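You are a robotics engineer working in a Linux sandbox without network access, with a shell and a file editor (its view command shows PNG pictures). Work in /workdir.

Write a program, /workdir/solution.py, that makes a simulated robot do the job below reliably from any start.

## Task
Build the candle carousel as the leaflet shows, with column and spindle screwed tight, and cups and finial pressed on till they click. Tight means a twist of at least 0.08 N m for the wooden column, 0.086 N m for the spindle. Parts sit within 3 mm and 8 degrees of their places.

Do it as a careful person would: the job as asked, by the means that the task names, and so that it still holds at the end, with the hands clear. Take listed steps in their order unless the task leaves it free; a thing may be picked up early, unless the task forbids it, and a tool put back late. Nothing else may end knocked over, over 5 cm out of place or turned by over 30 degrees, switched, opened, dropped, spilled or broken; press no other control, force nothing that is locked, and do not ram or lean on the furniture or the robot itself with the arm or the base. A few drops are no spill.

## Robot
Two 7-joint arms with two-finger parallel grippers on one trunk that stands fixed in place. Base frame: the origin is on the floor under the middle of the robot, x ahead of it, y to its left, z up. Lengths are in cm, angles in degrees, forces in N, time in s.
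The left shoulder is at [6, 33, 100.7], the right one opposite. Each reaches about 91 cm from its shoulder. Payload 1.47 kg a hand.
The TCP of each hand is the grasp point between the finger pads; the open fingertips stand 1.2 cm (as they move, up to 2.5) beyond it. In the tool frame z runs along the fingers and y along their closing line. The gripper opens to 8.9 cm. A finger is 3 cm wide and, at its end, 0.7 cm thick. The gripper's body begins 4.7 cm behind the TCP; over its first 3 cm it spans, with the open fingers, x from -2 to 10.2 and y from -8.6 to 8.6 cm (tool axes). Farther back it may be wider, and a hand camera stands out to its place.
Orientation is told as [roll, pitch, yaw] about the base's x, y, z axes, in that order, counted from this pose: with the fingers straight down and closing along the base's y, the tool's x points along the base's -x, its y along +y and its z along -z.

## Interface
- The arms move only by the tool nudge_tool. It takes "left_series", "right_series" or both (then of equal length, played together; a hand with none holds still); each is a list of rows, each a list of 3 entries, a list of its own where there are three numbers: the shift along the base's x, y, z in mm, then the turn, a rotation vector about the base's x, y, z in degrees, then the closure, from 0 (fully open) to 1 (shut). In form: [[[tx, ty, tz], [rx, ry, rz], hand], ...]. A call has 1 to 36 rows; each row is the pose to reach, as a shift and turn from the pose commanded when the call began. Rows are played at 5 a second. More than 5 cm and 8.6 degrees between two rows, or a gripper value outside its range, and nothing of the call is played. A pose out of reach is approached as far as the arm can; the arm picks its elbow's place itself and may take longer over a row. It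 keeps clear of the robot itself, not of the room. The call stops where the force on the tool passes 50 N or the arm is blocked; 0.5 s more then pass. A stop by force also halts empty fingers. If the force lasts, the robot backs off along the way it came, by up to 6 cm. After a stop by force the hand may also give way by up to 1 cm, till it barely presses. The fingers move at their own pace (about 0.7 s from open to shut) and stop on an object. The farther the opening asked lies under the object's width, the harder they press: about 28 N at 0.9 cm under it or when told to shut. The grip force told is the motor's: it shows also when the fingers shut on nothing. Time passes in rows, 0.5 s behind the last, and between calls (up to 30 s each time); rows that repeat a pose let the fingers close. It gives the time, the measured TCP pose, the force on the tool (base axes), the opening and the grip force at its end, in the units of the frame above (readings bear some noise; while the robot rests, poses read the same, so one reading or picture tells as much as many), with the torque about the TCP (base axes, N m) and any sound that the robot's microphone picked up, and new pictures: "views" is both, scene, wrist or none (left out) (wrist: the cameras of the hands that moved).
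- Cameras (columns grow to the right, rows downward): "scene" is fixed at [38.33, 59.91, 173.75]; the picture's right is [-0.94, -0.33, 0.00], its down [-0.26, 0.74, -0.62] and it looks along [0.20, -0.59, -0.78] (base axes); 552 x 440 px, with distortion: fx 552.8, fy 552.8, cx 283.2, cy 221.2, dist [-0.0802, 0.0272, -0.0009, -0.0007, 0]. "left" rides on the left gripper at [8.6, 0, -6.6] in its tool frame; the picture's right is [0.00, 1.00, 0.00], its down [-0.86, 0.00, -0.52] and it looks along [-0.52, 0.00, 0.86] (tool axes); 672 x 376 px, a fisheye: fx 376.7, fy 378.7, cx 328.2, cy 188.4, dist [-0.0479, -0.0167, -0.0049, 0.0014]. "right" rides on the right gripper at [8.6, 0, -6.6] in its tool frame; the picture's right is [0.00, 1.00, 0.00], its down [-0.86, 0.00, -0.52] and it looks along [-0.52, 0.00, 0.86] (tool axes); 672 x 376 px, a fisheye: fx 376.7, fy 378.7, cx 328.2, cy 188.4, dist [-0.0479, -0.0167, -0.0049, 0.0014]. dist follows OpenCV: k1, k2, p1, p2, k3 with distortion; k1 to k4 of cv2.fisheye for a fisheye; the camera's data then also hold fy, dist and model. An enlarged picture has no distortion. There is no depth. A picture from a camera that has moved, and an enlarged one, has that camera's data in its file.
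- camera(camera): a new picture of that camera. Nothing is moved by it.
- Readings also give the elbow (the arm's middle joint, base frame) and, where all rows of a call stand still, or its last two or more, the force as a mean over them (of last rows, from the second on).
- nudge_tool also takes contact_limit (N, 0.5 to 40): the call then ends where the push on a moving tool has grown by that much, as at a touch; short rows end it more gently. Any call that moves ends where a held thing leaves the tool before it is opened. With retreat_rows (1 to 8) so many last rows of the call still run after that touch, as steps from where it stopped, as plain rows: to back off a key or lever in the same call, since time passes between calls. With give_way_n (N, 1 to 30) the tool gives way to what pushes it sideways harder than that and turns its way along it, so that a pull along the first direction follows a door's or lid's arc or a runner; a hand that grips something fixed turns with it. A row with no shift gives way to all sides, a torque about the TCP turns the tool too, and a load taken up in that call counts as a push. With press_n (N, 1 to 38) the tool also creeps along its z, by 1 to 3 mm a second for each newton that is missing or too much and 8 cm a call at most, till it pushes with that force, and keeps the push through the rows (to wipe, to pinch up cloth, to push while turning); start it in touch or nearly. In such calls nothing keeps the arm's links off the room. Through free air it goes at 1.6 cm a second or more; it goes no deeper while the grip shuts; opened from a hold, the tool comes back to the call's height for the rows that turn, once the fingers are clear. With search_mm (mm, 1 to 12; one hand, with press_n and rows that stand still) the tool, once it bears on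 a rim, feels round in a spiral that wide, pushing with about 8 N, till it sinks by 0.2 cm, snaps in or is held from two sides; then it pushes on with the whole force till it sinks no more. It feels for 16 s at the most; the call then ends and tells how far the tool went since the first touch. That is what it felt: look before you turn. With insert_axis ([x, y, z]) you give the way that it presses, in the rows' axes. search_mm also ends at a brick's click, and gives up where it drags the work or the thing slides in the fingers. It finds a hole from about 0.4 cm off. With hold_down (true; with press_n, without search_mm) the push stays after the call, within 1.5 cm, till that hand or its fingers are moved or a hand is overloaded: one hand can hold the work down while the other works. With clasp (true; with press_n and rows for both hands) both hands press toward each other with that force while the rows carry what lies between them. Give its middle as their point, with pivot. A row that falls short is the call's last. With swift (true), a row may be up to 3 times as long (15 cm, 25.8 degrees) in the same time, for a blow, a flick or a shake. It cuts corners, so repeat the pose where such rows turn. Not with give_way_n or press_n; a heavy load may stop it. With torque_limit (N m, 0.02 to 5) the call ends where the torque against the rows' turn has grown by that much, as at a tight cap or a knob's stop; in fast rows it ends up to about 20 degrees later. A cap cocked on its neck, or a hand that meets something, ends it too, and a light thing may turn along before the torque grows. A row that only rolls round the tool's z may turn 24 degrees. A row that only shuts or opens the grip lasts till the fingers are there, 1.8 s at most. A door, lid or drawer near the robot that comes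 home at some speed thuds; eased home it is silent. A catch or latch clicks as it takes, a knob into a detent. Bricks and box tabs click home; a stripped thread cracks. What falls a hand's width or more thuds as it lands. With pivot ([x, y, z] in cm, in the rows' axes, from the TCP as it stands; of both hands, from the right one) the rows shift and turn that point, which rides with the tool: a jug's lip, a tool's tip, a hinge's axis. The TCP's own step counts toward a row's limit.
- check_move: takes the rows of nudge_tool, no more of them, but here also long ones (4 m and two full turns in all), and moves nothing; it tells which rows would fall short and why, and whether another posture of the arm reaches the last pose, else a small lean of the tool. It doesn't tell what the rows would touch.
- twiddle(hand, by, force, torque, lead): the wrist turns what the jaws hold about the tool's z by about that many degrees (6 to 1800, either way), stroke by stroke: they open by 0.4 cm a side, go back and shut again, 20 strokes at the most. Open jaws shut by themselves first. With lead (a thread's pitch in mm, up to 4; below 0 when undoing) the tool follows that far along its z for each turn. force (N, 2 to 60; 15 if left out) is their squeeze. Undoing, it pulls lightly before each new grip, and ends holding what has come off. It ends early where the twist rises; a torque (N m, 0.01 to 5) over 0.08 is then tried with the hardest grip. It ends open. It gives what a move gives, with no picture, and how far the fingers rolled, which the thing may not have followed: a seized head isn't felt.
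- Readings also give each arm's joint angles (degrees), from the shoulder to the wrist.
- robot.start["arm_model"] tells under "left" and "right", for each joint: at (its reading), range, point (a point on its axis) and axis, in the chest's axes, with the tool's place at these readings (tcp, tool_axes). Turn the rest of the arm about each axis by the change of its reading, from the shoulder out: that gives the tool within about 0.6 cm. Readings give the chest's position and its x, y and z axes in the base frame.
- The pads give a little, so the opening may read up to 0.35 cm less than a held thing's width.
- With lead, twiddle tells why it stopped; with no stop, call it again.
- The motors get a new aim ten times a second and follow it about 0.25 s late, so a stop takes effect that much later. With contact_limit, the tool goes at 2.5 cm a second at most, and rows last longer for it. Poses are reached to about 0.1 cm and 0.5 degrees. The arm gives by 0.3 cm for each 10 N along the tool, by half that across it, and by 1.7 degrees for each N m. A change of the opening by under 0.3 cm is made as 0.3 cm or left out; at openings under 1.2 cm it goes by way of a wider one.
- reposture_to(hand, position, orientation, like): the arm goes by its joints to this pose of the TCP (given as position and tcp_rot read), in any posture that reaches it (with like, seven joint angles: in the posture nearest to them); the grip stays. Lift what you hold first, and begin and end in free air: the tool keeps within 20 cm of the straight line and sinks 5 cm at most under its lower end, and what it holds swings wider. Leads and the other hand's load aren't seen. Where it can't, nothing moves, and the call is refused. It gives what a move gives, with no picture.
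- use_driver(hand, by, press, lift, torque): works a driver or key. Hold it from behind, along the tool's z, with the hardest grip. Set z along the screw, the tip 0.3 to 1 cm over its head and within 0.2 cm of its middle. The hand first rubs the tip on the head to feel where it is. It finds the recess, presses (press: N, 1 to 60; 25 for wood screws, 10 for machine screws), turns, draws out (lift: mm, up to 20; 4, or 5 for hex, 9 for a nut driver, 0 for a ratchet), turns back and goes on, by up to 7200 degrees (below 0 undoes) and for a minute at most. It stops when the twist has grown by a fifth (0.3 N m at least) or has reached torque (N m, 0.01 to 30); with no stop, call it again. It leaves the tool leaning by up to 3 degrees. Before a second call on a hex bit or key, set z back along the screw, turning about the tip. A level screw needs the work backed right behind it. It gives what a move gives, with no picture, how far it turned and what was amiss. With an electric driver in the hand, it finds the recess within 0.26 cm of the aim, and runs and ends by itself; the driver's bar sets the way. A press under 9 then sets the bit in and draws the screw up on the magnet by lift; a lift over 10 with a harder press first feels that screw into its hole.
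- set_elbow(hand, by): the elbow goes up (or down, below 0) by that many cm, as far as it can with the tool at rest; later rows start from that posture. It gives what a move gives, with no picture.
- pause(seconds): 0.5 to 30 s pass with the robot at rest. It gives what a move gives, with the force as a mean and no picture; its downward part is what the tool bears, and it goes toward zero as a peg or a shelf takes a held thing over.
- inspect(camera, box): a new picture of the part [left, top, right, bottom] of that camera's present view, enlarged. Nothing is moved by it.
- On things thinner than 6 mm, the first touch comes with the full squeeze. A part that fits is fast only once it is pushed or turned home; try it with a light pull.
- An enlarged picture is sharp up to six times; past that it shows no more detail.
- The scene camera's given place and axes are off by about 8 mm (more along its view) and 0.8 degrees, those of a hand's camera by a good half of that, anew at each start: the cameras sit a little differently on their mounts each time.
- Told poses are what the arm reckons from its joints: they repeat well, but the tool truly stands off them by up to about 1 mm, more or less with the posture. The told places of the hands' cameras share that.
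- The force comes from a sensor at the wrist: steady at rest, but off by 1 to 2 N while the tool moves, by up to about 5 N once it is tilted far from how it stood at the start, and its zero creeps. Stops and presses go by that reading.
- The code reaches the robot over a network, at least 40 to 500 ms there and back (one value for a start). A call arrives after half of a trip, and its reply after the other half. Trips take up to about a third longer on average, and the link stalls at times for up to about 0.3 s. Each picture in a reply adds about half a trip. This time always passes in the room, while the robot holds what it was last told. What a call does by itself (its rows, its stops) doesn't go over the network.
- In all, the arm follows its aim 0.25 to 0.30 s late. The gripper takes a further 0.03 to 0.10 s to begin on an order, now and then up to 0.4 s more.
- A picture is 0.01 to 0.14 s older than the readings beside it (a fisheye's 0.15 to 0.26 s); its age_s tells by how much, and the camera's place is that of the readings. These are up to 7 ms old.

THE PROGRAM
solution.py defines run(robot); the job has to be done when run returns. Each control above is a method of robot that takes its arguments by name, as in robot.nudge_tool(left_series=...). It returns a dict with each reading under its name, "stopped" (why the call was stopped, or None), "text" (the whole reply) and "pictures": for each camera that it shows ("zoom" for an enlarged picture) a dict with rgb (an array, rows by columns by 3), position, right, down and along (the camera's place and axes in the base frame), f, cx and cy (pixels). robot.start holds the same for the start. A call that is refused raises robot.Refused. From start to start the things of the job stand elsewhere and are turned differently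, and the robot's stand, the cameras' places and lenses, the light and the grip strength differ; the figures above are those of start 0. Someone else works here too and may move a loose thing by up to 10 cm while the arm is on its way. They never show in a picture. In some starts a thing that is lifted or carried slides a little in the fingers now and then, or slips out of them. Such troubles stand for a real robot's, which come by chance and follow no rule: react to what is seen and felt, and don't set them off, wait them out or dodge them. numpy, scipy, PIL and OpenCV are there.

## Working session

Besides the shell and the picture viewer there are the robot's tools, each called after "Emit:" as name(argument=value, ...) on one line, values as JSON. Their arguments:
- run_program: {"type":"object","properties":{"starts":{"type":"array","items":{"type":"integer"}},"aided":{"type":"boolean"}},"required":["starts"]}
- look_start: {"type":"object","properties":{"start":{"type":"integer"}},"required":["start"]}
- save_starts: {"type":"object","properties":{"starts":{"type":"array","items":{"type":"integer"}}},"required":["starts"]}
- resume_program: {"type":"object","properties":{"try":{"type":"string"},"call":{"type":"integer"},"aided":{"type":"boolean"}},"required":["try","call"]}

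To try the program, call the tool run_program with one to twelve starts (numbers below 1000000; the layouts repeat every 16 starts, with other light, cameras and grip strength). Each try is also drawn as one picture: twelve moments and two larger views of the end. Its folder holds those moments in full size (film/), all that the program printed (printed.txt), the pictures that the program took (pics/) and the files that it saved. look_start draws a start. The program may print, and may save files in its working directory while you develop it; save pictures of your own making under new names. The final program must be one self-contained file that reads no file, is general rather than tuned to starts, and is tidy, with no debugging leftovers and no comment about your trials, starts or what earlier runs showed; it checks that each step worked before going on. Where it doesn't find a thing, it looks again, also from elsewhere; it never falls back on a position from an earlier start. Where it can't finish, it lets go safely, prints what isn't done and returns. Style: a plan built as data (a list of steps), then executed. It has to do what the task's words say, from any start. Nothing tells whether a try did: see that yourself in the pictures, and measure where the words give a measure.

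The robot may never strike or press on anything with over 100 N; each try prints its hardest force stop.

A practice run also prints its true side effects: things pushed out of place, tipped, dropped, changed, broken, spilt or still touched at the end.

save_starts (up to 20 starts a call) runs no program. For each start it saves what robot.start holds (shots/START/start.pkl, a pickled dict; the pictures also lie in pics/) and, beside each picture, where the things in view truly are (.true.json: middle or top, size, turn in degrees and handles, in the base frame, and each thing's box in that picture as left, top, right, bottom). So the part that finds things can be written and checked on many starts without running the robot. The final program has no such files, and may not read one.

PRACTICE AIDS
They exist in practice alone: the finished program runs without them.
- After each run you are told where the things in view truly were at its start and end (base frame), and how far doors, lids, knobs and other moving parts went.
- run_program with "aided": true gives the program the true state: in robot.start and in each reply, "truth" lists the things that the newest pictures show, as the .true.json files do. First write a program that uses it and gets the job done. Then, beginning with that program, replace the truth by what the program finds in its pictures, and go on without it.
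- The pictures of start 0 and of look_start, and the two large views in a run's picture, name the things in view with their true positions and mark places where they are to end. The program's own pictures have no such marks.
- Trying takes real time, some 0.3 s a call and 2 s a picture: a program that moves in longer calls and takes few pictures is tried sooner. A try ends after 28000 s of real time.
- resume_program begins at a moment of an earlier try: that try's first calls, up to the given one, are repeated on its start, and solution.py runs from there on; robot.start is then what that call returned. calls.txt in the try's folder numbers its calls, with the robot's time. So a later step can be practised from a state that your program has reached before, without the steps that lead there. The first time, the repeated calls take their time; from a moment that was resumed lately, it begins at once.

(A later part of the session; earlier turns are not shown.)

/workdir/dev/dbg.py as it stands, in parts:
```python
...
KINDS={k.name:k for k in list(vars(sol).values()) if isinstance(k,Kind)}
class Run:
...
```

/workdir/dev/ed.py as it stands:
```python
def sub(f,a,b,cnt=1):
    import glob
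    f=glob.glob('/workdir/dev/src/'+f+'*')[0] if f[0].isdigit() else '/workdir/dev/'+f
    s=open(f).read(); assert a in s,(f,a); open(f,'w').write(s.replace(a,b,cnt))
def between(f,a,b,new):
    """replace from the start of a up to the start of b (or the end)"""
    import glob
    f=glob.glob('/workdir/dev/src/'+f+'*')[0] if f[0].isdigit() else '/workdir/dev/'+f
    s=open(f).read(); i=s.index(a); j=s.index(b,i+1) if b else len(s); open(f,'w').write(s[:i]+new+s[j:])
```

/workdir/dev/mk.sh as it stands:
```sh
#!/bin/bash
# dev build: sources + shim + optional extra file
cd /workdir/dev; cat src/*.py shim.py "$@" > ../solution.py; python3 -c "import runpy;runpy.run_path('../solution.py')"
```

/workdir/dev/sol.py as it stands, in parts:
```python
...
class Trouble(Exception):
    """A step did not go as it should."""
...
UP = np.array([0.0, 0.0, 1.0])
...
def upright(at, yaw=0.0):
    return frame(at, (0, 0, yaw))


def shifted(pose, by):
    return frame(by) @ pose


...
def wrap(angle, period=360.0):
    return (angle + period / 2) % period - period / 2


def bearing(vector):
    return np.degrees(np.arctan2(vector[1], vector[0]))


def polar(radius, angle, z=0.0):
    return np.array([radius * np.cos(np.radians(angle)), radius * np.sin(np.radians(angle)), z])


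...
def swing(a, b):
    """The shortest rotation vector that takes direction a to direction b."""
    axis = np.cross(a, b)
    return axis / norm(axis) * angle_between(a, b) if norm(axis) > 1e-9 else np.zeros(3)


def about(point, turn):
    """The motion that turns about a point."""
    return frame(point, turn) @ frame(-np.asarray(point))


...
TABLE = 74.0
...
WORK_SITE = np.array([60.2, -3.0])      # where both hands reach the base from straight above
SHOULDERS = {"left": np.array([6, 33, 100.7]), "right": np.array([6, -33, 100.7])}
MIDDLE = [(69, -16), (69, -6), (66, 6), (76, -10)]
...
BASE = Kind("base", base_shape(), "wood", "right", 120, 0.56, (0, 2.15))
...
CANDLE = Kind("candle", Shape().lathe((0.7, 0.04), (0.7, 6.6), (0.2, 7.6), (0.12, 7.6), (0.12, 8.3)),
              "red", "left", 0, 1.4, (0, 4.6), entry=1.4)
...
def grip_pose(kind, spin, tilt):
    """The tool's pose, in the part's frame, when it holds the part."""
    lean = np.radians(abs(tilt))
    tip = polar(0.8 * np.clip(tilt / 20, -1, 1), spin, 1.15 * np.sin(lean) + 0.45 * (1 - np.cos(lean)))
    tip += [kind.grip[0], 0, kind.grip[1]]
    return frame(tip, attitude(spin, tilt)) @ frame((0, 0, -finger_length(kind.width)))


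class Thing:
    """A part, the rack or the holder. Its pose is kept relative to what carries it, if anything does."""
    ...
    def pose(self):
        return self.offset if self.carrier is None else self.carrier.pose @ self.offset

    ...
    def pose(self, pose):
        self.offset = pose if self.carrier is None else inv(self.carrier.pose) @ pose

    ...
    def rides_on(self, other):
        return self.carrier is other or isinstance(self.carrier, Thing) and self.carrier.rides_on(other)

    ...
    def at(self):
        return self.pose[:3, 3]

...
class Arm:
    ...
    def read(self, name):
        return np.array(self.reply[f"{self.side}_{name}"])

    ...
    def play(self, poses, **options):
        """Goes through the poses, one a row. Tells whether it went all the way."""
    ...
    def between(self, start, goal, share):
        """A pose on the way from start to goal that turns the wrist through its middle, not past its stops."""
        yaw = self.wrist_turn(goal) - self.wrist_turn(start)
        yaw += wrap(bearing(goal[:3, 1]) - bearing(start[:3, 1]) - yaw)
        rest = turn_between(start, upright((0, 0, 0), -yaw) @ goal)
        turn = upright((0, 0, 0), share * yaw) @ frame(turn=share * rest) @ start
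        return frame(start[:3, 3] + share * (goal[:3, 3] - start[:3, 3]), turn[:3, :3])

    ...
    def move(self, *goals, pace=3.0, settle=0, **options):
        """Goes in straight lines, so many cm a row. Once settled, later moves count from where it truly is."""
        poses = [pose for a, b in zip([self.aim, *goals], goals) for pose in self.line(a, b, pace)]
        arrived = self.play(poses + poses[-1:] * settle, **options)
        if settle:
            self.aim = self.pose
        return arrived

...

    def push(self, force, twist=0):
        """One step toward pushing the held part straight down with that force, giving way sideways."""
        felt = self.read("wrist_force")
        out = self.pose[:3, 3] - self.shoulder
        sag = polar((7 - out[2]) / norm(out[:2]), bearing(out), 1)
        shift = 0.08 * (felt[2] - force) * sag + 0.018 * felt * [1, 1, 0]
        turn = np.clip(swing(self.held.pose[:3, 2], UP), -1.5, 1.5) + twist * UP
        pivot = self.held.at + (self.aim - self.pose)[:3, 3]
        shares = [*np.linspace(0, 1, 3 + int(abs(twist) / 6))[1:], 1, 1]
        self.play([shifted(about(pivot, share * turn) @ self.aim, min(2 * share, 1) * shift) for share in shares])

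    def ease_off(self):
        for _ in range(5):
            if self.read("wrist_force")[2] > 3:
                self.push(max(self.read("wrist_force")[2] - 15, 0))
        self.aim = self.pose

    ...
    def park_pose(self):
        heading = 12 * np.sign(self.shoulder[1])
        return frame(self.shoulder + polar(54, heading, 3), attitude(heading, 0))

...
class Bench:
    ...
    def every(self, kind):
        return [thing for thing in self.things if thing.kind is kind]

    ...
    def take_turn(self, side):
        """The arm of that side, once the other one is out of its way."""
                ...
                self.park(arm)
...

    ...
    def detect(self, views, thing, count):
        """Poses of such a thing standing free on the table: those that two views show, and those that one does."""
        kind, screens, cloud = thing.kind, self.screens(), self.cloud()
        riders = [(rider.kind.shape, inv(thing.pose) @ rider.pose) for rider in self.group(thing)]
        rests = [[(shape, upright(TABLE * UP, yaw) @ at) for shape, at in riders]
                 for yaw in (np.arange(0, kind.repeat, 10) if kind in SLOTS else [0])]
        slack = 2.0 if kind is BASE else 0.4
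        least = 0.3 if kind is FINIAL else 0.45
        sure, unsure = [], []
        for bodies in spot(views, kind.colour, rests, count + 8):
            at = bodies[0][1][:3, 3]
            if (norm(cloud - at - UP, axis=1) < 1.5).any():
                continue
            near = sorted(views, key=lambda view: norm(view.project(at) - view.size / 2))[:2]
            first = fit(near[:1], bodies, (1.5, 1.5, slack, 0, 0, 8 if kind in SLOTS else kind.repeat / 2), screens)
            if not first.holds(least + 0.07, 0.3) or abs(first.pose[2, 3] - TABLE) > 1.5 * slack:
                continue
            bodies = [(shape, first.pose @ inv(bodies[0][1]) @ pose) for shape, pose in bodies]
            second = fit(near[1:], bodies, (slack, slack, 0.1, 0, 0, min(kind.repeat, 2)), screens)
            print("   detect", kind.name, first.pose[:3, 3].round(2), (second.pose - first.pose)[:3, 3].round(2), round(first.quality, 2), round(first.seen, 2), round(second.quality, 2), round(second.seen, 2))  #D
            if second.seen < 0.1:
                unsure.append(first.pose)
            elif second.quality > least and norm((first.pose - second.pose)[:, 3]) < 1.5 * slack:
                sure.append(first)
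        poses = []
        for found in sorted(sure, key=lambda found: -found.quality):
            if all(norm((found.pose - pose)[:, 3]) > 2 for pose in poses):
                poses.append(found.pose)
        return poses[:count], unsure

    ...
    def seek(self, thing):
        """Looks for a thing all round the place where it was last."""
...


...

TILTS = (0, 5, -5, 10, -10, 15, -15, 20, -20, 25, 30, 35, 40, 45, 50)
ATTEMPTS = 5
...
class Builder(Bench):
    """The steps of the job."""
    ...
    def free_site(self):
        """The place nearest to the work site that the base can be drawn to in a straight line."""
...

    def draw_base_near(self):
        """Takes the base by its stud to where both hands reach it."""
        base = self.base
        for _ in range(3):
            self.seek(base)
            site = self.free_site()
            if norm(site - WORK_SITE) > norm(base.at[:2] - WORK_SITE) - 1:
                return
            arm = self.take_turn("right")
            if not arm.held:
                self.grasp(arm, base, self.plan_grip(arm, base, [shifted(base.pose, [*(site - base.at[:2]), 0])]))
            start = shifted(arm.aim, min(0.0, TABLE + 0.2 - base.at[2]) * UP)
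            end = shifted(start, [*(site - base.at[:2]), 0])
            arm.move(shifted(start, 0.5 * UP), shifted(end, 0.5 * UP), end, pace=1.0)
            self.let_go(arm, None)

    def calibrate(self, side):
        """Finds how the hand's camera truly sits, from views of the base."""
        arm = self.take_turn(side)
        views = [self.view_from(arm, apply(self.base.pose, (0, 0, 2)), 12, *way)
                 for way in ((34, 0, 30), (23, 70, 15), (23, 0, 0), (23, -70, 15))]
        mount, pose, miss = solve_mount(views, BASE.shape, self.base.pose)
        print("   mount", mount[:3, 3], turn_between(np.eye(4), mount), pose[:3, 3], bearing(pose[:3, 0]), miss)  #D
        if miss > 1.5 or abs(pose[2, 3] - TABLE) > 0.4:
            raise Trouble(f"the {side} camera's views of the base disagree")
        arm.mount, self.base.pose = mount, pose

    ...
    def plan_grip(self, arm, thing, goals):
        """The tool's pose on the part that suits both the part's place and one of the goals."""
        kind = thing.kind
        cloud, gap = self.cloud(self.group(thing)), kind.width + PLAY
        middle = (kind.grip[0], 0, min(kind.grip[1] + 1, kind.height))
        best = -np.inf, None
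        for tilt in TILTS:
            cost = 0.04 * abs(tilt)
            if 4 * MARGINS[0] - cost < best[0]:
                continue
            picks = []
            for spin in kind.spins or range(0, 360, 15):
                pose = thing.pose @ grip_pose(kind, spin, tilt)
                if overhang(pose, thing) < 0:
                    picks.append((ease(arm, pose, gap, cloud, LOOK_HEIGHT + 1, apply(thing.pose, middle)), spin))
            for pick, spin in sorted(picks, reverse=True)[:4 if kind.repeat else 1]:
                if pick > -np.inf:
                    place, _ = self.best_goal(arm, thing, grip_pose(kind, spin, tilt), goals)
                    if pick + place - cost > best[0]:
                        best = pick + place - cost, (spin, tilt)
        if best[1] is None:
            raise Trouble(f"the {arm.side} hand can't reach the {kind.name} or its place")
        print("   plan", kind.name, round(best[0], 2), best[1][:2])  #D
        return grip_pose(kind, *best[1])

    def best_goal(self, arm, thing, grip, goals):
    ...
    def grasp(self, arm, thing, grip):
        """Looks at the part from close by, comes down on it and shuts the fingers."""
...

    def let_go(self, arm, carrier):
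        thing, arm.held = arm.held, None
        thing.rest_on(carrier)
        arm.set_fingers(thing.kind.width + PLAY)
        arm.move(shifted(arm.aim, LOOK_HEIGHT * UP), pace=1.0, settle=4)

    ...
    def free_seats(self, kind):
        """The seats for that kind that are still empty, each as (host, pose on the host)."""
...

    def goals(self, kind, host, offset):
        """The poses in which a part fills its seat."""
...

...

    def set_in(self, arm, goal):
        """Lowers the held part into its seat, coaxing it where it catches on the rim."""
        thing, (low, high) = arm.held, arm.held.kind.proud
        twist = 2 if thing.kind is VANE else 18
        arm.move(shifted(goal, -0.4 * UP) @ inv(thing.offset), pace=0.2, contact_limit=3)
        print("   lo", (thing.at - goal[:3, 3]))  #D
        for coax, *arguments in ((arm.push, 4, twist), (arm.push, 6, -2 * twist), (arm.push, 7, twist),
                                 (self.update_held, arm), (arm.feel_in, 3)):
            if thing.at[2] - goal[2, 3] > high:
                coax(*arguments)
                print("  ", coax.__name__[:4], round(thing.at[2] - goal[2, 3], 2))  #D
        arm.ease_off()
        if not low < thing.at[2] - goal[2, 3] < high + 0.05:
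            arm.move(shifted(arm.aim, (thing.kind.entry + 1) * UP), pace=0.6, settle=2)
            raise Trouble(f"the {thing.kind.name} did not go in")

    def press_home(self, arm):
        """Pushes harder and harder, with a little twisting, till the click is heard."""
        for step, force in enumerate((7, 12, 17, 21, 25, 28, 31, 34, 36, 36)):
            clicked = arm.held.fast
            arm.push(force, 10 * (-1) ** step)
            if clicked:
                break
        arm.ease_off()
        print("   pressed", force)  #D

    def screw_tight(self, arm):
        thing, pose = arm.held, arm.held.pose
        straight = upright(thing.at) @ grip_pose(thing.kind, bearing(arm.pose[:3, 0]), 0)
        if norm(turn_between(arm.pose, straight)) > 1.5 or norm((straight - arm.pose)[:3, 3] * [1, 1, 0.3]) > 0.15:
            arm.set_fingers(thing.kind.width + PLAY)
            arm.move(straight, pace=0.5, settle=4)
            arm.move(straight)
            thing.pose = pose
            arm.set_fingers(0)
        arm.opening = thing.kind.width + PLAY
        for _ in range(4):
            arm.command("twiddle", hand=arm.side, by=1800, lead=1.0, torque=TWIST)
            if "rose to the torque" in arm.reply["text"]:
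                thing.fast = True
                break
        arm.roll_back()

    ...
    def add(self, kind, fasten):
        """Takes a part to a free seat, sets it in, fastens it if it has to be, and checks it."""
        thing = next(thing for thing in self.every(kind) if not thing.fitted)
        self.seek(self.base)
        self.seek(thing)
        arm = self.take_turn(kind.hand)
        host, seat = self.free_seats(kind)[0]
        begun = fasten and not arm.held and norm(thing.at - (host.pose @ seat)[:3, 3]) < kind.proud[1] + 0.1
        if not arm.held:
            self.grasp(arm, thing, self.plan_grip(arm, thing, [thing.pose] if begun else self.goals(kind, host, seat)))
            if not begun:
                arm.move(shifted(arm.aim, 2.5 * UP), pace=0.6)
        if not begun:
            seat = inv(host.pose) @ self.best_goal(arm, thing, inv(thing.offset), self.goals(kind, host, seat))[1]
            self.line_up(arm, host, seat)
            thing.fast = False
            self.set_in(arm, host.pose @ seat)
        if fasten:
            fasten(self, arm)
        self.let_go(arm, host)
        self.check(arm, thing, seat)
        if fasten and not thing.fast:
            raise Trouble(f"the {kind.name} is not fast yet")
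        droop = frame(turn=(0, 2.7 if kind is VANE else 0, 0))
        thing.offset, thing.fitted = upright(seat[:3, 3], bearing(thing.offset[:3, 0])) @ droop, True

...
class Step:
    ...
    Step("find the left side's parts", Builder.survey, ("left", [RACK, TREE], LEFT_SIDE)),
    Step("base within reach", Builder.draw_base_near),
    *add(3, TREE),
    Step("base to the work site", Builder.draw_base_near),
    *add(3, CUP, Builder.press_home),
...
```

```bash
cd /workdir/dev && cat > t.py <<'E'
from ed import *
between('40','    def push','    def ease_off','''    def push(self, force):
        """One step toward pushing the held part straight down with that force, giving way sideways."""
        felt = self.read("wrist_force")
        out = self.pose[:3, 3] - self.shoulder
        sag = polar((7 - out[2]) / norm(out[:2]), bearing(out), 1)
        shift = 0.08 * (felt[2] - force) * sag + 0.018 * felt * [1, 1, 0]
        turn = np.clip(swing(self.held.pose[:3, 2], UP), -1.5, 1.5)
        self.play([shifted(about(self.aim[:3, 3], turn) @ self.aim, shift)] * 3)

''')
between('70','    def set_in','    def screw_tight','''    def set_in(self, arm, goal):
        """Lowers the held part into its seat, coaxing it where it catches on the rim."""
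        thing, (low, high) = arm.held, arm.held.kind.proud

        def lower(force):
            arm.move(shifted(goal, -0.4 * UP) @ inv(thing.offset), pace=0.2, contact_limit=force)

        for coax, argument in ((lower, 3), (lower, 4), (self.update_held, arm), (arm.feel_in, 3)):
            if thing.at[2] - goal[2, 3] > high:
                coax(argument)
                print("  ", coax.__name__[:2], round(thing.at[2] - goal[2, 3], 2))  #D
        arm.ease_off()
        if not low < thing.at[2] - goal[2, 3] < high + 0.05:
            arm.move(shifted(arm.aim, (thing.kind.entry + 1) * UP), pace=0.6, settle=2)
            raise Trouble(f"the {thing.kind.name} did not go in")

    def press_home(self, arm):
        """Pushes harder and harder till the click is heard."""
        for force in (7, 12, 17, 21, 25, 28, 31, 34, 34):
            arm.push(force)
            if arm.held.fast:
                arm.push(15)
                break
        arm.ease_off()
        print("   pressed", force)  #D

''')
sub('20','''SHOULDERS =''','''WORK_YAW = 24.0                         # so turned, no candle stands right behind the spindle
SHOULDERS =''')
between('70','    def draw_base_near','    def calibrate','''    def draw_base_near(self, turn):
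        """Takes the base by its stud to where both hands reach it, turning it by so much at the most."""
        base = self.base
        self.seek(base)
        for _ in range(3):
            site = self.free_site()
            if norm(site - WORK_SITE) > norm(base.at[:2] - WORK_SITE) - 1.5 and not base.carrier:
                return
            yaw = bearing(base.pose[:3, 0])
            goal = upright((*site, TABLE), yaw + np.clip(wrap(WORK_YAW - yaw, BASE.repeat), -turn, turn))
            arm = self.take(base, [goal])
            start, end = arm.aim, goal @ inv(base.offset)
            end[2, 3] = start[2, 3]
            arm.move(shifted(start, 0.5 * UP), shifted(end, 0.5 * UP), end, pace=1.0)
            self.let_go(arm, None)
            base.astray, turn = True, 0
            self.seek(base)

''')
sub('70','''        if best[1] is None:
            raise Trouble(f"the {arm.side} hand can't reach the {kind.name} or its place")
        print("   plan", kind.name, round(best[0], 2), best[1][:2])  #D
        return grip_pose(kind, *best[1])
''','''        print("   plan", kind.name, round(best[0], 2), best[1])  #D
        return best[0], best[1] and grip_pose(kind, *best[1])
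''')
sub('70','''"""The tool's pose on the part that suits both the part's place and one of the goals."""''','''"""The ease and the pose on the part of the grip that best suits its place and one of the goals."""''')
sub('70','''    def let_go(''','''    def take(self, thing, goals):
        """Gives the arm that holds the part, after it has taken it with a grip that suits one of the goals."""
        if isinstance(thing.carrier, Arm):
            return self.take_turn(thing.carrier.side)
        for arm in sorted(self.arms.values(), key=lambda arm: arm.side != thing.kind.hand):
            _, grip = self.plan_grip(arm, thing, goals)
            if grip is not None:
                self.grasp(self.take_turn(arm.side), thing, grip)
                return arm
        raise Trouble(f"no hand can reach both the {thing.kind.name} and its place")

    def let_go(''')
between('70','''        arm = self.take_turn(kind.hand)
        host, seat''','''            seat = inv(host.pose)''','''        host, seat = self.free_seats(kind)[0]
        resting = not isinstance(thing.carrier, Arm)
        if fasten and resting and norm(thing.at - (host.pose @ seat)[:3, 3]) < kind.proud[1] + 0.1:
            arm = self.take(thing, [thing.pose])
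        else:
            arm = self.take(thing, self.goals(kind, host, seat))
            if resting:
                arm.move(shifted(arm.aim, 2.5 * UP), pace=0.6)
''')
sub('70','Step("base within reach", Builder.draw_base_near)','Step("base within reach", Builder.draw_base_near, (22,))')
sub('70','Step("base to the work site", Builder.draw_base_near)','Step("base to the work site", Builder.draw_base_near, (0,))')
sub('60','upright(TABLE * UP, yaw) @ at)','upright(TABLE * UP, bearing(thing.pose[:3, 0]) + yaw) @ at)')
sub('70','35, 40, 45, 50)','35, 40, 45, 50, 55, 60)')
E
python3 t.py; ./mk.sh; cat > fake.py <<'E'
# dry run of the planning with a perfect robot and no vision
from dbg import *
import sol
class Fake:
    class Refused(Exception): pass
    def __init__(s):
        s.start=pickle.load(open('/workdir/shots/0/start.pkl','rb'))
def load(run,step):
    st=Run(run).d['states'][step]; b=Builder(Fake()); b.things=[]
    for n,c,v in st['things']:
        t=Thing(KINDS[n],None); t.astray=False; vars(t).update(v); b.things.append(t)
    for t,(n,c,v) in zip(b.things,st['things']): t.carrier=None if c is None else b.arms[c] if isinstance(c,str) else b.things[c]
    b.base=b.things[0]
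    for t,(n,c,v) in zip(b.things,st['things']):
        if 'fitted' not in v: t.fitted=t.rides_on(b.base)
    for k,a in b.arms.items(): a.mount=st['arms'][k][0]; a.pose=a.aim=a.park_pose()
    return b
E
cat > t.py <<'E'
from fake import *
b=load('016_start10',17)
for yaw in (-24,-2,10,24):
    b.base.pose=upright(b.base.at,yaw); print(yaw)
    for h,s in b.free_seats(CANDLE):
        b.plan_grip(b.arms['left'],b.every(CANDLE)[0],b.goals(CANDLE,h,s))
    if yaw<-20: h,s=b.free_seats(CANDLE)[0]; b.plan_grip(b.arms['right'],b.every(CANDLE)[0],b.goals(CANDLE,h,s))
E
python3 t.py
```

```text
-24
   plan candle -inf None
   plan candle 4.48 (90, 5)
   plan candle 4.42 (90, 5)
   plan candle 2.58 (105, 50)
-2
   plan candle 3.25 (90, 30)
   plan candle 4.51 (90, 5)
   plan candle 4.31 (90, 5)
10
   plan candle 3.36 (90, 30)
   plan candle 4.5 (90, 5)
   plan candle 4.23 (90, 5)
24
   plan candle 3.44 (90, 30)
   plan candle 4.47 (90, 5)
   plan candle 4.13 (90, 5)
```

```bash
cd /workdir && wc -l dev/src/*.py dev/shim.py && cat dev/mk.sh && cat dev/src/10_geometry.py dev/src/20_parts.py
```

```text
  208 dev/src/10_geometry.py
  186 dev/src/20_parts.py
  209 dev/src/30_vision.py
   82 dev/src/35_spot.py
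  170 dev/src/40_arm.py
   69 dev/src/50_room.py
  127 dev/src/60_bench.py
  338 dev/src/70_build.py
   89 dev/shim.py
 1478 total
#!/bin/bash
# dev build: sources + shim + optional extra file
cd /workdir/dev; cat src/*.py shim.py "$@" > ../solution.py; python3 -c "import runpy;runpy.run_path('../solution.py')"
"""Builds the candle carousel with two arms.

Every part is found by fitting its outline to the hand cameras' pictures: on the
table, again in the fingers over its seat, and once more after it is let go.
PLAN, at the end of the file, lists the steps. Units are cm, degrees and N.
"""
from dataclasses import dataclass
from functools import lru_cache
from itertools import product

import cv2
import numpy as np
from numpy.linalg import inv, norm
from scipy.optimize import least_squares
from scipy.spatial import ConvexHull
from scipy.spatial.transform import Rotation


class Trouble(Exception):
    """A step did not go as it should."""


# ---------------------------------------------------------------- geometry

UP = np.array([0.0, 0.0, 1.0])


def frame(at=(0, 0, 0), turn=(0, 0, 0)):
    """A 4 x 4 pose from a place and a rotation vector or matrix."""
    pose = np.eye(4)
    turn = np.asarray(turn, float)
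    pose[:3, :3] = turn if turn.ndim == 2 else cv2.Rodrigues(np.radians(turn))[0]
    pose[:3, 3] = at
    return pose


def upright(at, yaw=0.0):
    return frame(at, (0, 0, yaw))


def shifted(pose, by):
    return frame(by) @ pose


def apply(pose, points):
    return np.asarray(points, float) @ pose[:3, :3].T + pose[:3, 3]


def wrap(angle, period=360.0):
    return (angle + period / 2) % period - period / 2


def bearing(vector):
    return np.degrees(np.arctan2(vector[1], vector[0]))


def polar(radius, angle, z=0.0):
    return np.array([radius * np.cos(np.radians(angle)), radius * np.sin(np.radians(angle)), z])


def angle_between(a, b):
    return np.degrees(np.arctan2(norm(np.cross(a, b)), np.dot(a, b)))


def turn_between(a, b):
    """The rotation vector, in base axes, that turns pose a as pose b is."""
    return Rotation.from_matrix(b[:3, :3] @ a[:3, :3].T).as_rotvec(degrees=True)


def swing(a, b):
    """The shortest rotation vector that takes direction a to direction b."""
    axis = np.cross(a, b)
    return axis / norm(axis) * angle_between(a, b) if norm(axis) > 1e-9 else np.zeros(3)


def about(point, turn):
    """The motion that turns about a point."""
    return frame(point, turn) @ frame(-np.asarray(point))


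class Solid:
    """A convex body, given by its corners."""

    def __init__(self, corners):
        self.corners = np.asarray(corners, float)
        faces = np.unique(ConvexHull(self.corners).equations.round(5), axis=0)
        self.normals, self.offsets = faces[:, :3], -faces[:, 3]
        self.middle = self.corners.mean(0)
        self.radius = norm(self.corners - self.middle, axis=1).max()


def box(xs, ys, zs):
    return Solid(list(product(xs, ys, zs)))


def pierce(points, ways, solids, pose, grow):
    """How far each ray runs until it has left the solids, widened by grow, behind; else 0."""
    points = apply(inv(pose), points)
    ways = np.broadcast_to(ways, points.shape) @ pose[:3, :3]
    depth = np.zeros(len(points))
    for solid in solids:
        toward = solid.middle - points
        along = np.maximum(np.einsum("ij,ij->i", toward, ways), 0)
        aside = np.einsum("ij,ij->i", toward, toward) - along ** 2
        near = np.flatnonzero(aside < (solid.radius + 2 * max(grow, 0)) ** 2)
        if not len(near):
            continue
        rate = ways[near] @ solid.normals.T
        rate[np.abs(rate) < 1e-9] = 1e-9
        wider = grow * np.sqrt(np.abs(1 - rate ** 2)) if grow > 0 else grow
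        cross = (solid.offsets + wider - points[near] @ solid.normals.T) / rate
        enter = np.where(rate < 0, cross, 0).max(1)
        leave = np.where(rate > 0, cross, np.inf).min(1)
        depth[near] = np.maximum(depth[near], np.where(leave > enter, leave, 0))
    return depth


def ring(radius, z, count, at=(0, 0)):
    angle = np.arange(count) * 2 * np.pi / count
    return np.c_[at[0] + radius * np.cos(angle), at[1] + radius * np.sin(angle), np.full(count, z)]


class Shape:
    """A rigid thing: convex solids, and the edges by which a camera knows it."""

    def __init__(self, pitch=0.2):
        self.pitch = pitch
        self.solids = []
        self.cones = []
        self.edges = np.zeros((0, 7))    # point, tangent, how deep it may lie in the solids
        self.cloud = np.zeros((0, 3))    # points on the surface, for keeping clear of it

    def add_edges(self, points, tangents, sunk):
        tangents = np.broadcast_to(tangents, points.shape)
        tangents = tangents / norm(tangents, axis=1, keepdims=True)
        self.edges = np.vstack([self.edges, np.c_[points, tangents, np.full(len(points), sunk)]])
        return self

    def add_solid(self, lower, upper):
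        self.solids.append(Solid(np.vstack([lower, upper])))
        mesh = np.concatenate([np.linspace(lower, upper, 2 + int(norm(upper[0] - lower[0]))),
                               np.linspace(upper, np.tile(upper.mean(0), (len(upper), 1)), 12)])
        side = norm(upper - np.roll(upper, 1, 0), axis=1).max()
        mesh = np.linspace(mesh, np.roll(mesh, 1, 1), 1 + int(side), endpoint=False).reshape(-1, 3)
        cloud = np.vstack([upper, self.cloud, mesh])
        self.cloud = cloud[np.unique((cloud / (3 * self.pitch)).round(), axis=0, return_index=True)[1]]

    def along(self, a, b):
        count = max(1, round(norm(b - a) / self.pitch))
        return a + np.outer((np.arange(count) + 0.5) / count, b - a)

    def loop(self, corners, sunk=0.0):
        corners = np.asarray(corners, float)
        for a, b in zip(corners, np.roll(corners, -1, 0)):
            self.add_edges(self.along(a, b), b - a, sunk)
        return self

    def circle(self, radius, z, at=(0, 0), sunk=0.0):
        points = ring(radius, z, max(16 if sunk else 8, round(2 * np.pi * radius / self.pitch)), at)
        return self.add_edges(points, np.cross(UP, points - [at[0], at[1], z]), sunk)

    def hole(self, radius, z, lead_in, at=(0, 0)):
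        return self.circle(radius + 0.11, z, at, 0.3).circle(radius, z - lead_in, at, 0.3 + lead_in)

    def lathe(self, *profile):
        """Adds a turned body about z; the profile is (radius, z) from the foot up."""
        for radius, z in profile:
            self.circle(radius, z)
        for (r0, z0), (r1, z1) in zip(profile, profile[1:]):
            if z1 > z0:
                count = 20 if r0 < 2 else 64
                self.cones.append((r0, z0, r1, z1))
                self.add_solid(ring(r0, z0, count), ring(r1, z1, count))
        return self

    def prism(self, outline, z0, z1, pose=np.eye(4), corners=True):
        lower, upper = (apply(pose, np.c_[outline, np.full(len(outline), z)]) for z in (z0, z1))
        self.add_solid(lower, upper)
        for a, b in zip(lower, upper) if corners else ():
            self.add_edges(self.along(a, b), b - a, 0.0)
        return self.loop(lower).loop(upper)

    def outline(self, eye):
        """Points, tangents and weights of the edges seen from eye, all in the shape's frame."""
        rows = [self.edges]
        for r0, z0, r1, z1 in self.cones:
            cosine = (r0 + (r1 - r0) * (eye[2] - z0) / (z1 - z0)) / max(norm(eye[:2]), 1e-6)
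            for side in (-1, 1) if abs(cosine) < 1 else ():
                angle = bearing(eye) + side * np.degrees(np.arccos(cosine))
                a, b = polar(r0, angle, z0), polar(r1, angle, z1)
                rows += [np.r_[point, (b - a) / norm(b - a), 0.0] for point in self.along(a, b)]
        rows = np.vstack(rows)
        ways = eye - rows[:, :3]
        ways /= norm(ways, axis=1, keepdims=True)
        seen = pierce(rows[:, :3], ways, self.solids, np.eye(4), -0.01) <= rows[:, 6]
        points, tangents, sunk, ways = rows[seen, :3], rows[seen, 3:6], rows[seen, 6], ways[seen]
        aside = np.cross(ways, tangents)
        aside *= 0.05 / np.maximum(norm(aside, axis=1, keepdims=True), 1e-6)
        backed = [pierce(points + side * aside + 30 * ways, -ways, self.solids, np.eye(4), 0) > 0
                  for side in (-1, 1)]
        crease = backed[0] & backed[1]
        return points, tangents, np.where(sunk > 0, 0.6, np.where(crease, 0.25, 1.0))


def rectangle(x0, x1, y0, y1):
    return [(x0, y0), (x1, y0), (x1, y1), (x0, y1)]


# ---------------------------------------------------------------- the kit and the robot

TABLE = 74.0
TABLE_AREA = ((50.0, 104.0), (-70.0, 54.0))
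WORK_SITE = np.array([60.2, -3.0])      # where both hands reach the base from straight above
WORK_YAW = 24.0                         # so turned, no candle stands right behind the spindle
SHOULDERS = {"left": np.array([6, 33, 100.7]), "right": np.array([6, -33, 100.7])}
MIDDLE = [(69, -16), (69, -6), (66, 6), (76, -10)]
LEFT_SIDE = [(64, 3), (66, 18), (76, 12), (66, 32), (58, -6)]
RIGHT_SIDE = [(72, -24), (72, -40), (80, -32), (68, -50)]


@dataclass(eq=False)
class Kind:
    name: str
    shape: Shape
    colour: str
    hand: str
    repeat: float = 0.0         # it looks the same after this turn; 0 if it is round
    width: float = 0.0          # between the pads
    grip: tuple = (0.0, 0.0)    # x and lowest z of the fingertips
    spins: tuple = ()           # the ways that the hand may face it; any if there is none
    entry: float = 0.0          # how far it goes into or over its seat
    proud: tuple = (-0.6, 0.35)  # how far it may stand above its seat when it is in but not yet fastened

    @property
    def height(self):
        return self.shape.cloud[:, 2].max()


def base_shape():
    shape = Shape(0.3).circle(9.44, 1.97, sunk=0.1).lathe((0.3, 2.0), (0.3, 3.05), (0.2, 3.2))
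    shape.add_solid(ring(9.44, 0, 64), ring(9.44, 1.97, 64))
    for k in range(3):
        shape.hole(0.38, 2.0, 0.3, polar(7.0, 120 * k)).hole(0.93, 2.0, 0.3, polar(5.6, 120 * k + 60))
    return shape


def disc_shape():
    shape = Shape()
    shape.add_solid(ring(2.75, 0, 24), ring(2.75, 0.9, 24))
    rim = [polar(2.76 + 0.145 * np.cos(np.radians(12 * a)), a) for a in np.arange(0, 360, 5.0)]
    return shape.loop(rim, 0.5).loop(rim + 0.9 * UP, 0.3).circle(0.34, 0.9, sunk=0.3)


def hub_shape():
    shape = Shape().lathe((3.9, 0.04), (3.9, 1.4)).lathe((1.0, 1.4), (1.0, 3.4)).circle(0.32, 3.4, sunk=0.3)
    for angle, (half, z) in product(range(0, 360, 60), ((0.49, 1.4), (0.37, 1.28))):
        corners = np.c_[rectangle(2.8 - half, 2.8 + half, -half, half), np.full(4, z)]
        shape.loop(apply(upright((0, 0, 0), angle), corners), 0.3)
    return shape


def vane_shape():
    side = [(2.84, 0.79), (8.03, 2.2), (9.17, 1.82), (9.68, 0.85)]
    blade = [(x, -y) for x, y in side] + side[::-1]
    return (Shape().prism(rectangle(-0.35, 0.35, -0.35, 0.35), 0, 1.1)
            .prism(rectangle(-0.54, 3.63, -0.58, 0.58), 1.12, 2.38)
            .prism(blade, -0.09, 0.09, frame((0, 0, 1.75), (30, 0, 0))))


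BASE = Kind("base", base_shape(), "wood", "right", 120, 0.56, (0, 2.15))
TREE = Kind("tree", Shape().lathe((0.9, 0.05), (0.9, 1.4), (1.5, 1.4), (1.5, 2.4), (0.9, 3.1), (1.2, 3.1),
                                  (1.2, 3.9), (0.6, 4.6), (0.85, 4.6), (0.1, 6.4)),
            "green", "left", 0, 3.0, (0, 1.25), entry=0.8)
CUP = Kind("cup", Shape().lathe((0.39, 0.05), (0.39, 1.0), (1.5, 1.0), (1.8, 1.28)).lathe((1.0, 1.28), (1.0, 2.8))
           .hole(0.725, 2.8, 0.12), "brass", "left", 0, 2.0, (0, 1.45), entry=1.0, proud=(-0.6, 0.72))
COLUMN = Kind("column", Shape().lathe((1.2, 0), (1.2, 2.0), (0.9, 2.7), (0.9, 4.0), (1.2, 4.6), (1.2, 8.0),
                                      (0.3, 8.0), (0.3, 9.85), (0.2, 10.0)),
              "wood", "left", 0, 2.4, (0, 5.2), entry=1.2, proud=(0.1, 0.7))
DISC = Kind("disc", disc_shape(), "red", "right", 30, 5.7, (0, 0.12), tuple(range(15, 360, 30)), 2.0)
SPINDLE = Kind("spindle", Shape().lathe((0.8, 0), (0.8, 10.8), (0.3, 10.8), (0.3, 15.15), (0.2, 15.3)),
               "brass", "left", 0, 1.6, (0, 8.8), entry=1.1, proud=(0.25, 0.88))
CANDLE = Kind("candle", Shape().lathe((0.7, 0.04), (0.7, 6.6), (0.2, 7.6), (0.12, 7.6), (0.12, 8.3)),
              "red", "left", 0, 1.4, (0, 4.6), entry=1.4)
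HUB = Kind("hub", hub_shape(), "red", "right", 60, 2.0, (0, 1.7), entry=4.5)
VANE = Kind("vane", vane_shape(), "wood", "right", 360, 1.2, (1.0, 1.25), (0, 180), 1.1)
FINIAL = Kind("finial", Shape(0.1).lathe((0.8, 0), (0.8, 1.6), (0.4, 2.1), (0.1, 2.9)),
              "brass", "right", 0, 1.6, (0, 0.2), entry=1.0, proud=(-0.6, 0.6))
RACK = Kind("rack", Shape(0.4).prism(rectangle(-9.9, 9.9, -4.9, 4.9), 0, 2.2), "wood", "left", 360)
HOLDER = Kind("vane holder", Shape(0.4).prism(rectangle(-5.05, 5.05, -7.93, 7.93), 0, 2.2), "wood", "right", 180)

# Where the parts wait in the rack and the holder.
SLOTS = {
    RACK: [(CUP, frame((x, -2.7, 1.2))) for x in (7.5, 2.5, -2.5)]
    + [(CANDLE, frame((x, 2.7, 0.6))) for x in (7.5, 2.5, -2.5)]
    + [(COLUMN, frame((-7.5, -2.7, 1.0))), (SPINDLE, frame((-7.5, 2.7, 0.6)))],
    HOLDER: [(VANE, upright((0, 0, 0), yaw) @ frame((1.25, y, 1.1))) for yaw in (0, 180) for y in (-5.5, 0, 5.5)],
}

# What each kind of part sits on in the carousel, and where.
SEATS = {
    TREE: (BASE, [frame(polar(5.6, 120 * k + 60, 1.2)) for k in range(3)]),
    CUP: (BASE, [frame(polar(7.0, 120 * k, 1.0)) for k in range(3)]),
    COLUMN: (BASE, [frame((0, 0, 2.0))]),
    DISC: (COLUMN, [frame((0, 0, 8.0))]),
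    SPINDLE: (COLUMN, [frame((0, 0, 9.05))]),
    CANDLE: (CUP, [frame((0, 0, 1.25))]),
    HUB: (SPINDLE, [frame((0, 0, 10.8))]),
    VANE: (HUB, [upright(polar(2.8, 60 * k, 0.3), 60 * k) for k in range(6)]),
    FINIAL: (SPINDLE, [frame((0, 0, 14.3))]),
}

FULL_GAP = 8.9
CAMERA = frame((8.635, 0, -6.62), [[0, -0.855804, -0.5173], [1, 0, 0], [0, -0.5173, 0.855804]])
TOOL_DOWN = np.diag([-1.0, 1.0, -1.0])


def finger_length(gap):
    """How far the fingertips stand beyond the TCP; they swing on links."""
    return np.sqrt(5.5 ** 2 - (gap / 2 - 0.9) ** 2) - 2.95


@lru_cache(maxsize=None)
def hand_solids(gap):
    """Fingers, links, body and camera of a hand, in its tool frame."""
    half, tip = gap / 2, finger_length(gap)
    solids = []
    for side in (-1, 1):
        link = [(half + 0.1, tip - 4.2), (half + 1.5, tip - 4.2), (5.2 + 0.9 * half, tip - 6.7), (1.5, -7.0)]
        solids += [box((-1.6, 1.6), (side * half, side * (half + 0.72)), (tip - 4.3, tip - 0.4)),
                   Solid([(x * wide, side * y, z) for x in (-1, 1) for y in (half, half + 0.72)
                          for wide, z in ((1.6, tip - 0.45), (1.47, tip - 0.13), (1.15, tip))]),
                   box((-0.85, 0.85), (side * (half + 0.6), side * (half + 1.35)), (tip - 4.3, tip - 1.0)),
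                   Solid([(x, side * y, z) for x in (-1.4, 1.4) for y, z in link])]
    body = [*product((-2.5, 2.5), (-5.3, 5.3), [-4.6]), *product((-3.75, 3.75), (-4.8, 4.8), [-15])]
    stick = [(x, y, z) for y in (-0.6, 0.6) for x, z in ((3, -12), (3, -13.5), (9, -8), (9, -9.8))]
    return solids + [Solid(body), Solid(stick), box((-3.8, 5.3), (-3.8, 3.8), (-28, -15)),
                     box((-5.4, -3), (-2.6, 2.6), (-12, -8.1)), box((7.3, 11), (-1.5, 1.5), (-9.8, -6.5))]


def attitude(heading, tilt):
    """Tool axes with the camera toward heading and the fingers leaning that way by tilt."""
    return Rotation.from_euler("yz", [-tilt, heading], degrees=True).as_matrix() @ np.diag([1.0, -1, -1])


def grip_pose(kind, spin, tilt):
    """The tool's pose, in the part's frame, when it holds the part."""
    lean = np.radians(abs(tilt))
    tip = polar(0.8 * np.clip(tilt / 20, -1, 1), spin, 1.15 * np.sin(lean) + 0.45 * (1 - np.cos(lean)))
    tip += [kind.grip[0], 0, kind.grip[1]]
    return frame(tip, attitude(spin, tilt)) @ frame((0, 0, -finger_length(kind.width)))


class Thing:
    """A part, the rack or the holder. Its pose is kept relative to what carries it, if anything does."""

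    def __init__(self, kind, pose, carrier=None):
        self.kind, self.carrier, self.offset = kind, carrier, pose
        self.astray = carrier is None   # it has to be looked for
        self.fast = False               # it has clicked or come tight
        self.fitted = False             # it has been seen in its seat

    @property
    def pose(self):
        return self.offset if self.carrier is None else self.carrier.pose @ self.offset

    @pose.setter
    def pose(self, pose):
        self.offset = pose if self.carrier is None else inv(self.carrier.pose) @ pose

    def rest_on(self, carrier, pose=None):
        pose = self.pose if pose is None else pose
        self.carrier = carrier
        self.pose = pose

    @property
    def root(self):
        return self.carrier.root if isinstance(self.carrier, Thing) else self

    def rides_on(self, other):
        return self.carrier is other or isinstance(self.carrier, Thing) and self.carrier.rides_on(other)

    @property
    def at(self):
        return self.pose[:3, 3]

    @property
    def body(self):
        return self.kind.shape, self.pose

    @property
    def cloud(self):
        return apply(self.pose, self.kind.shape.cloud)
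```

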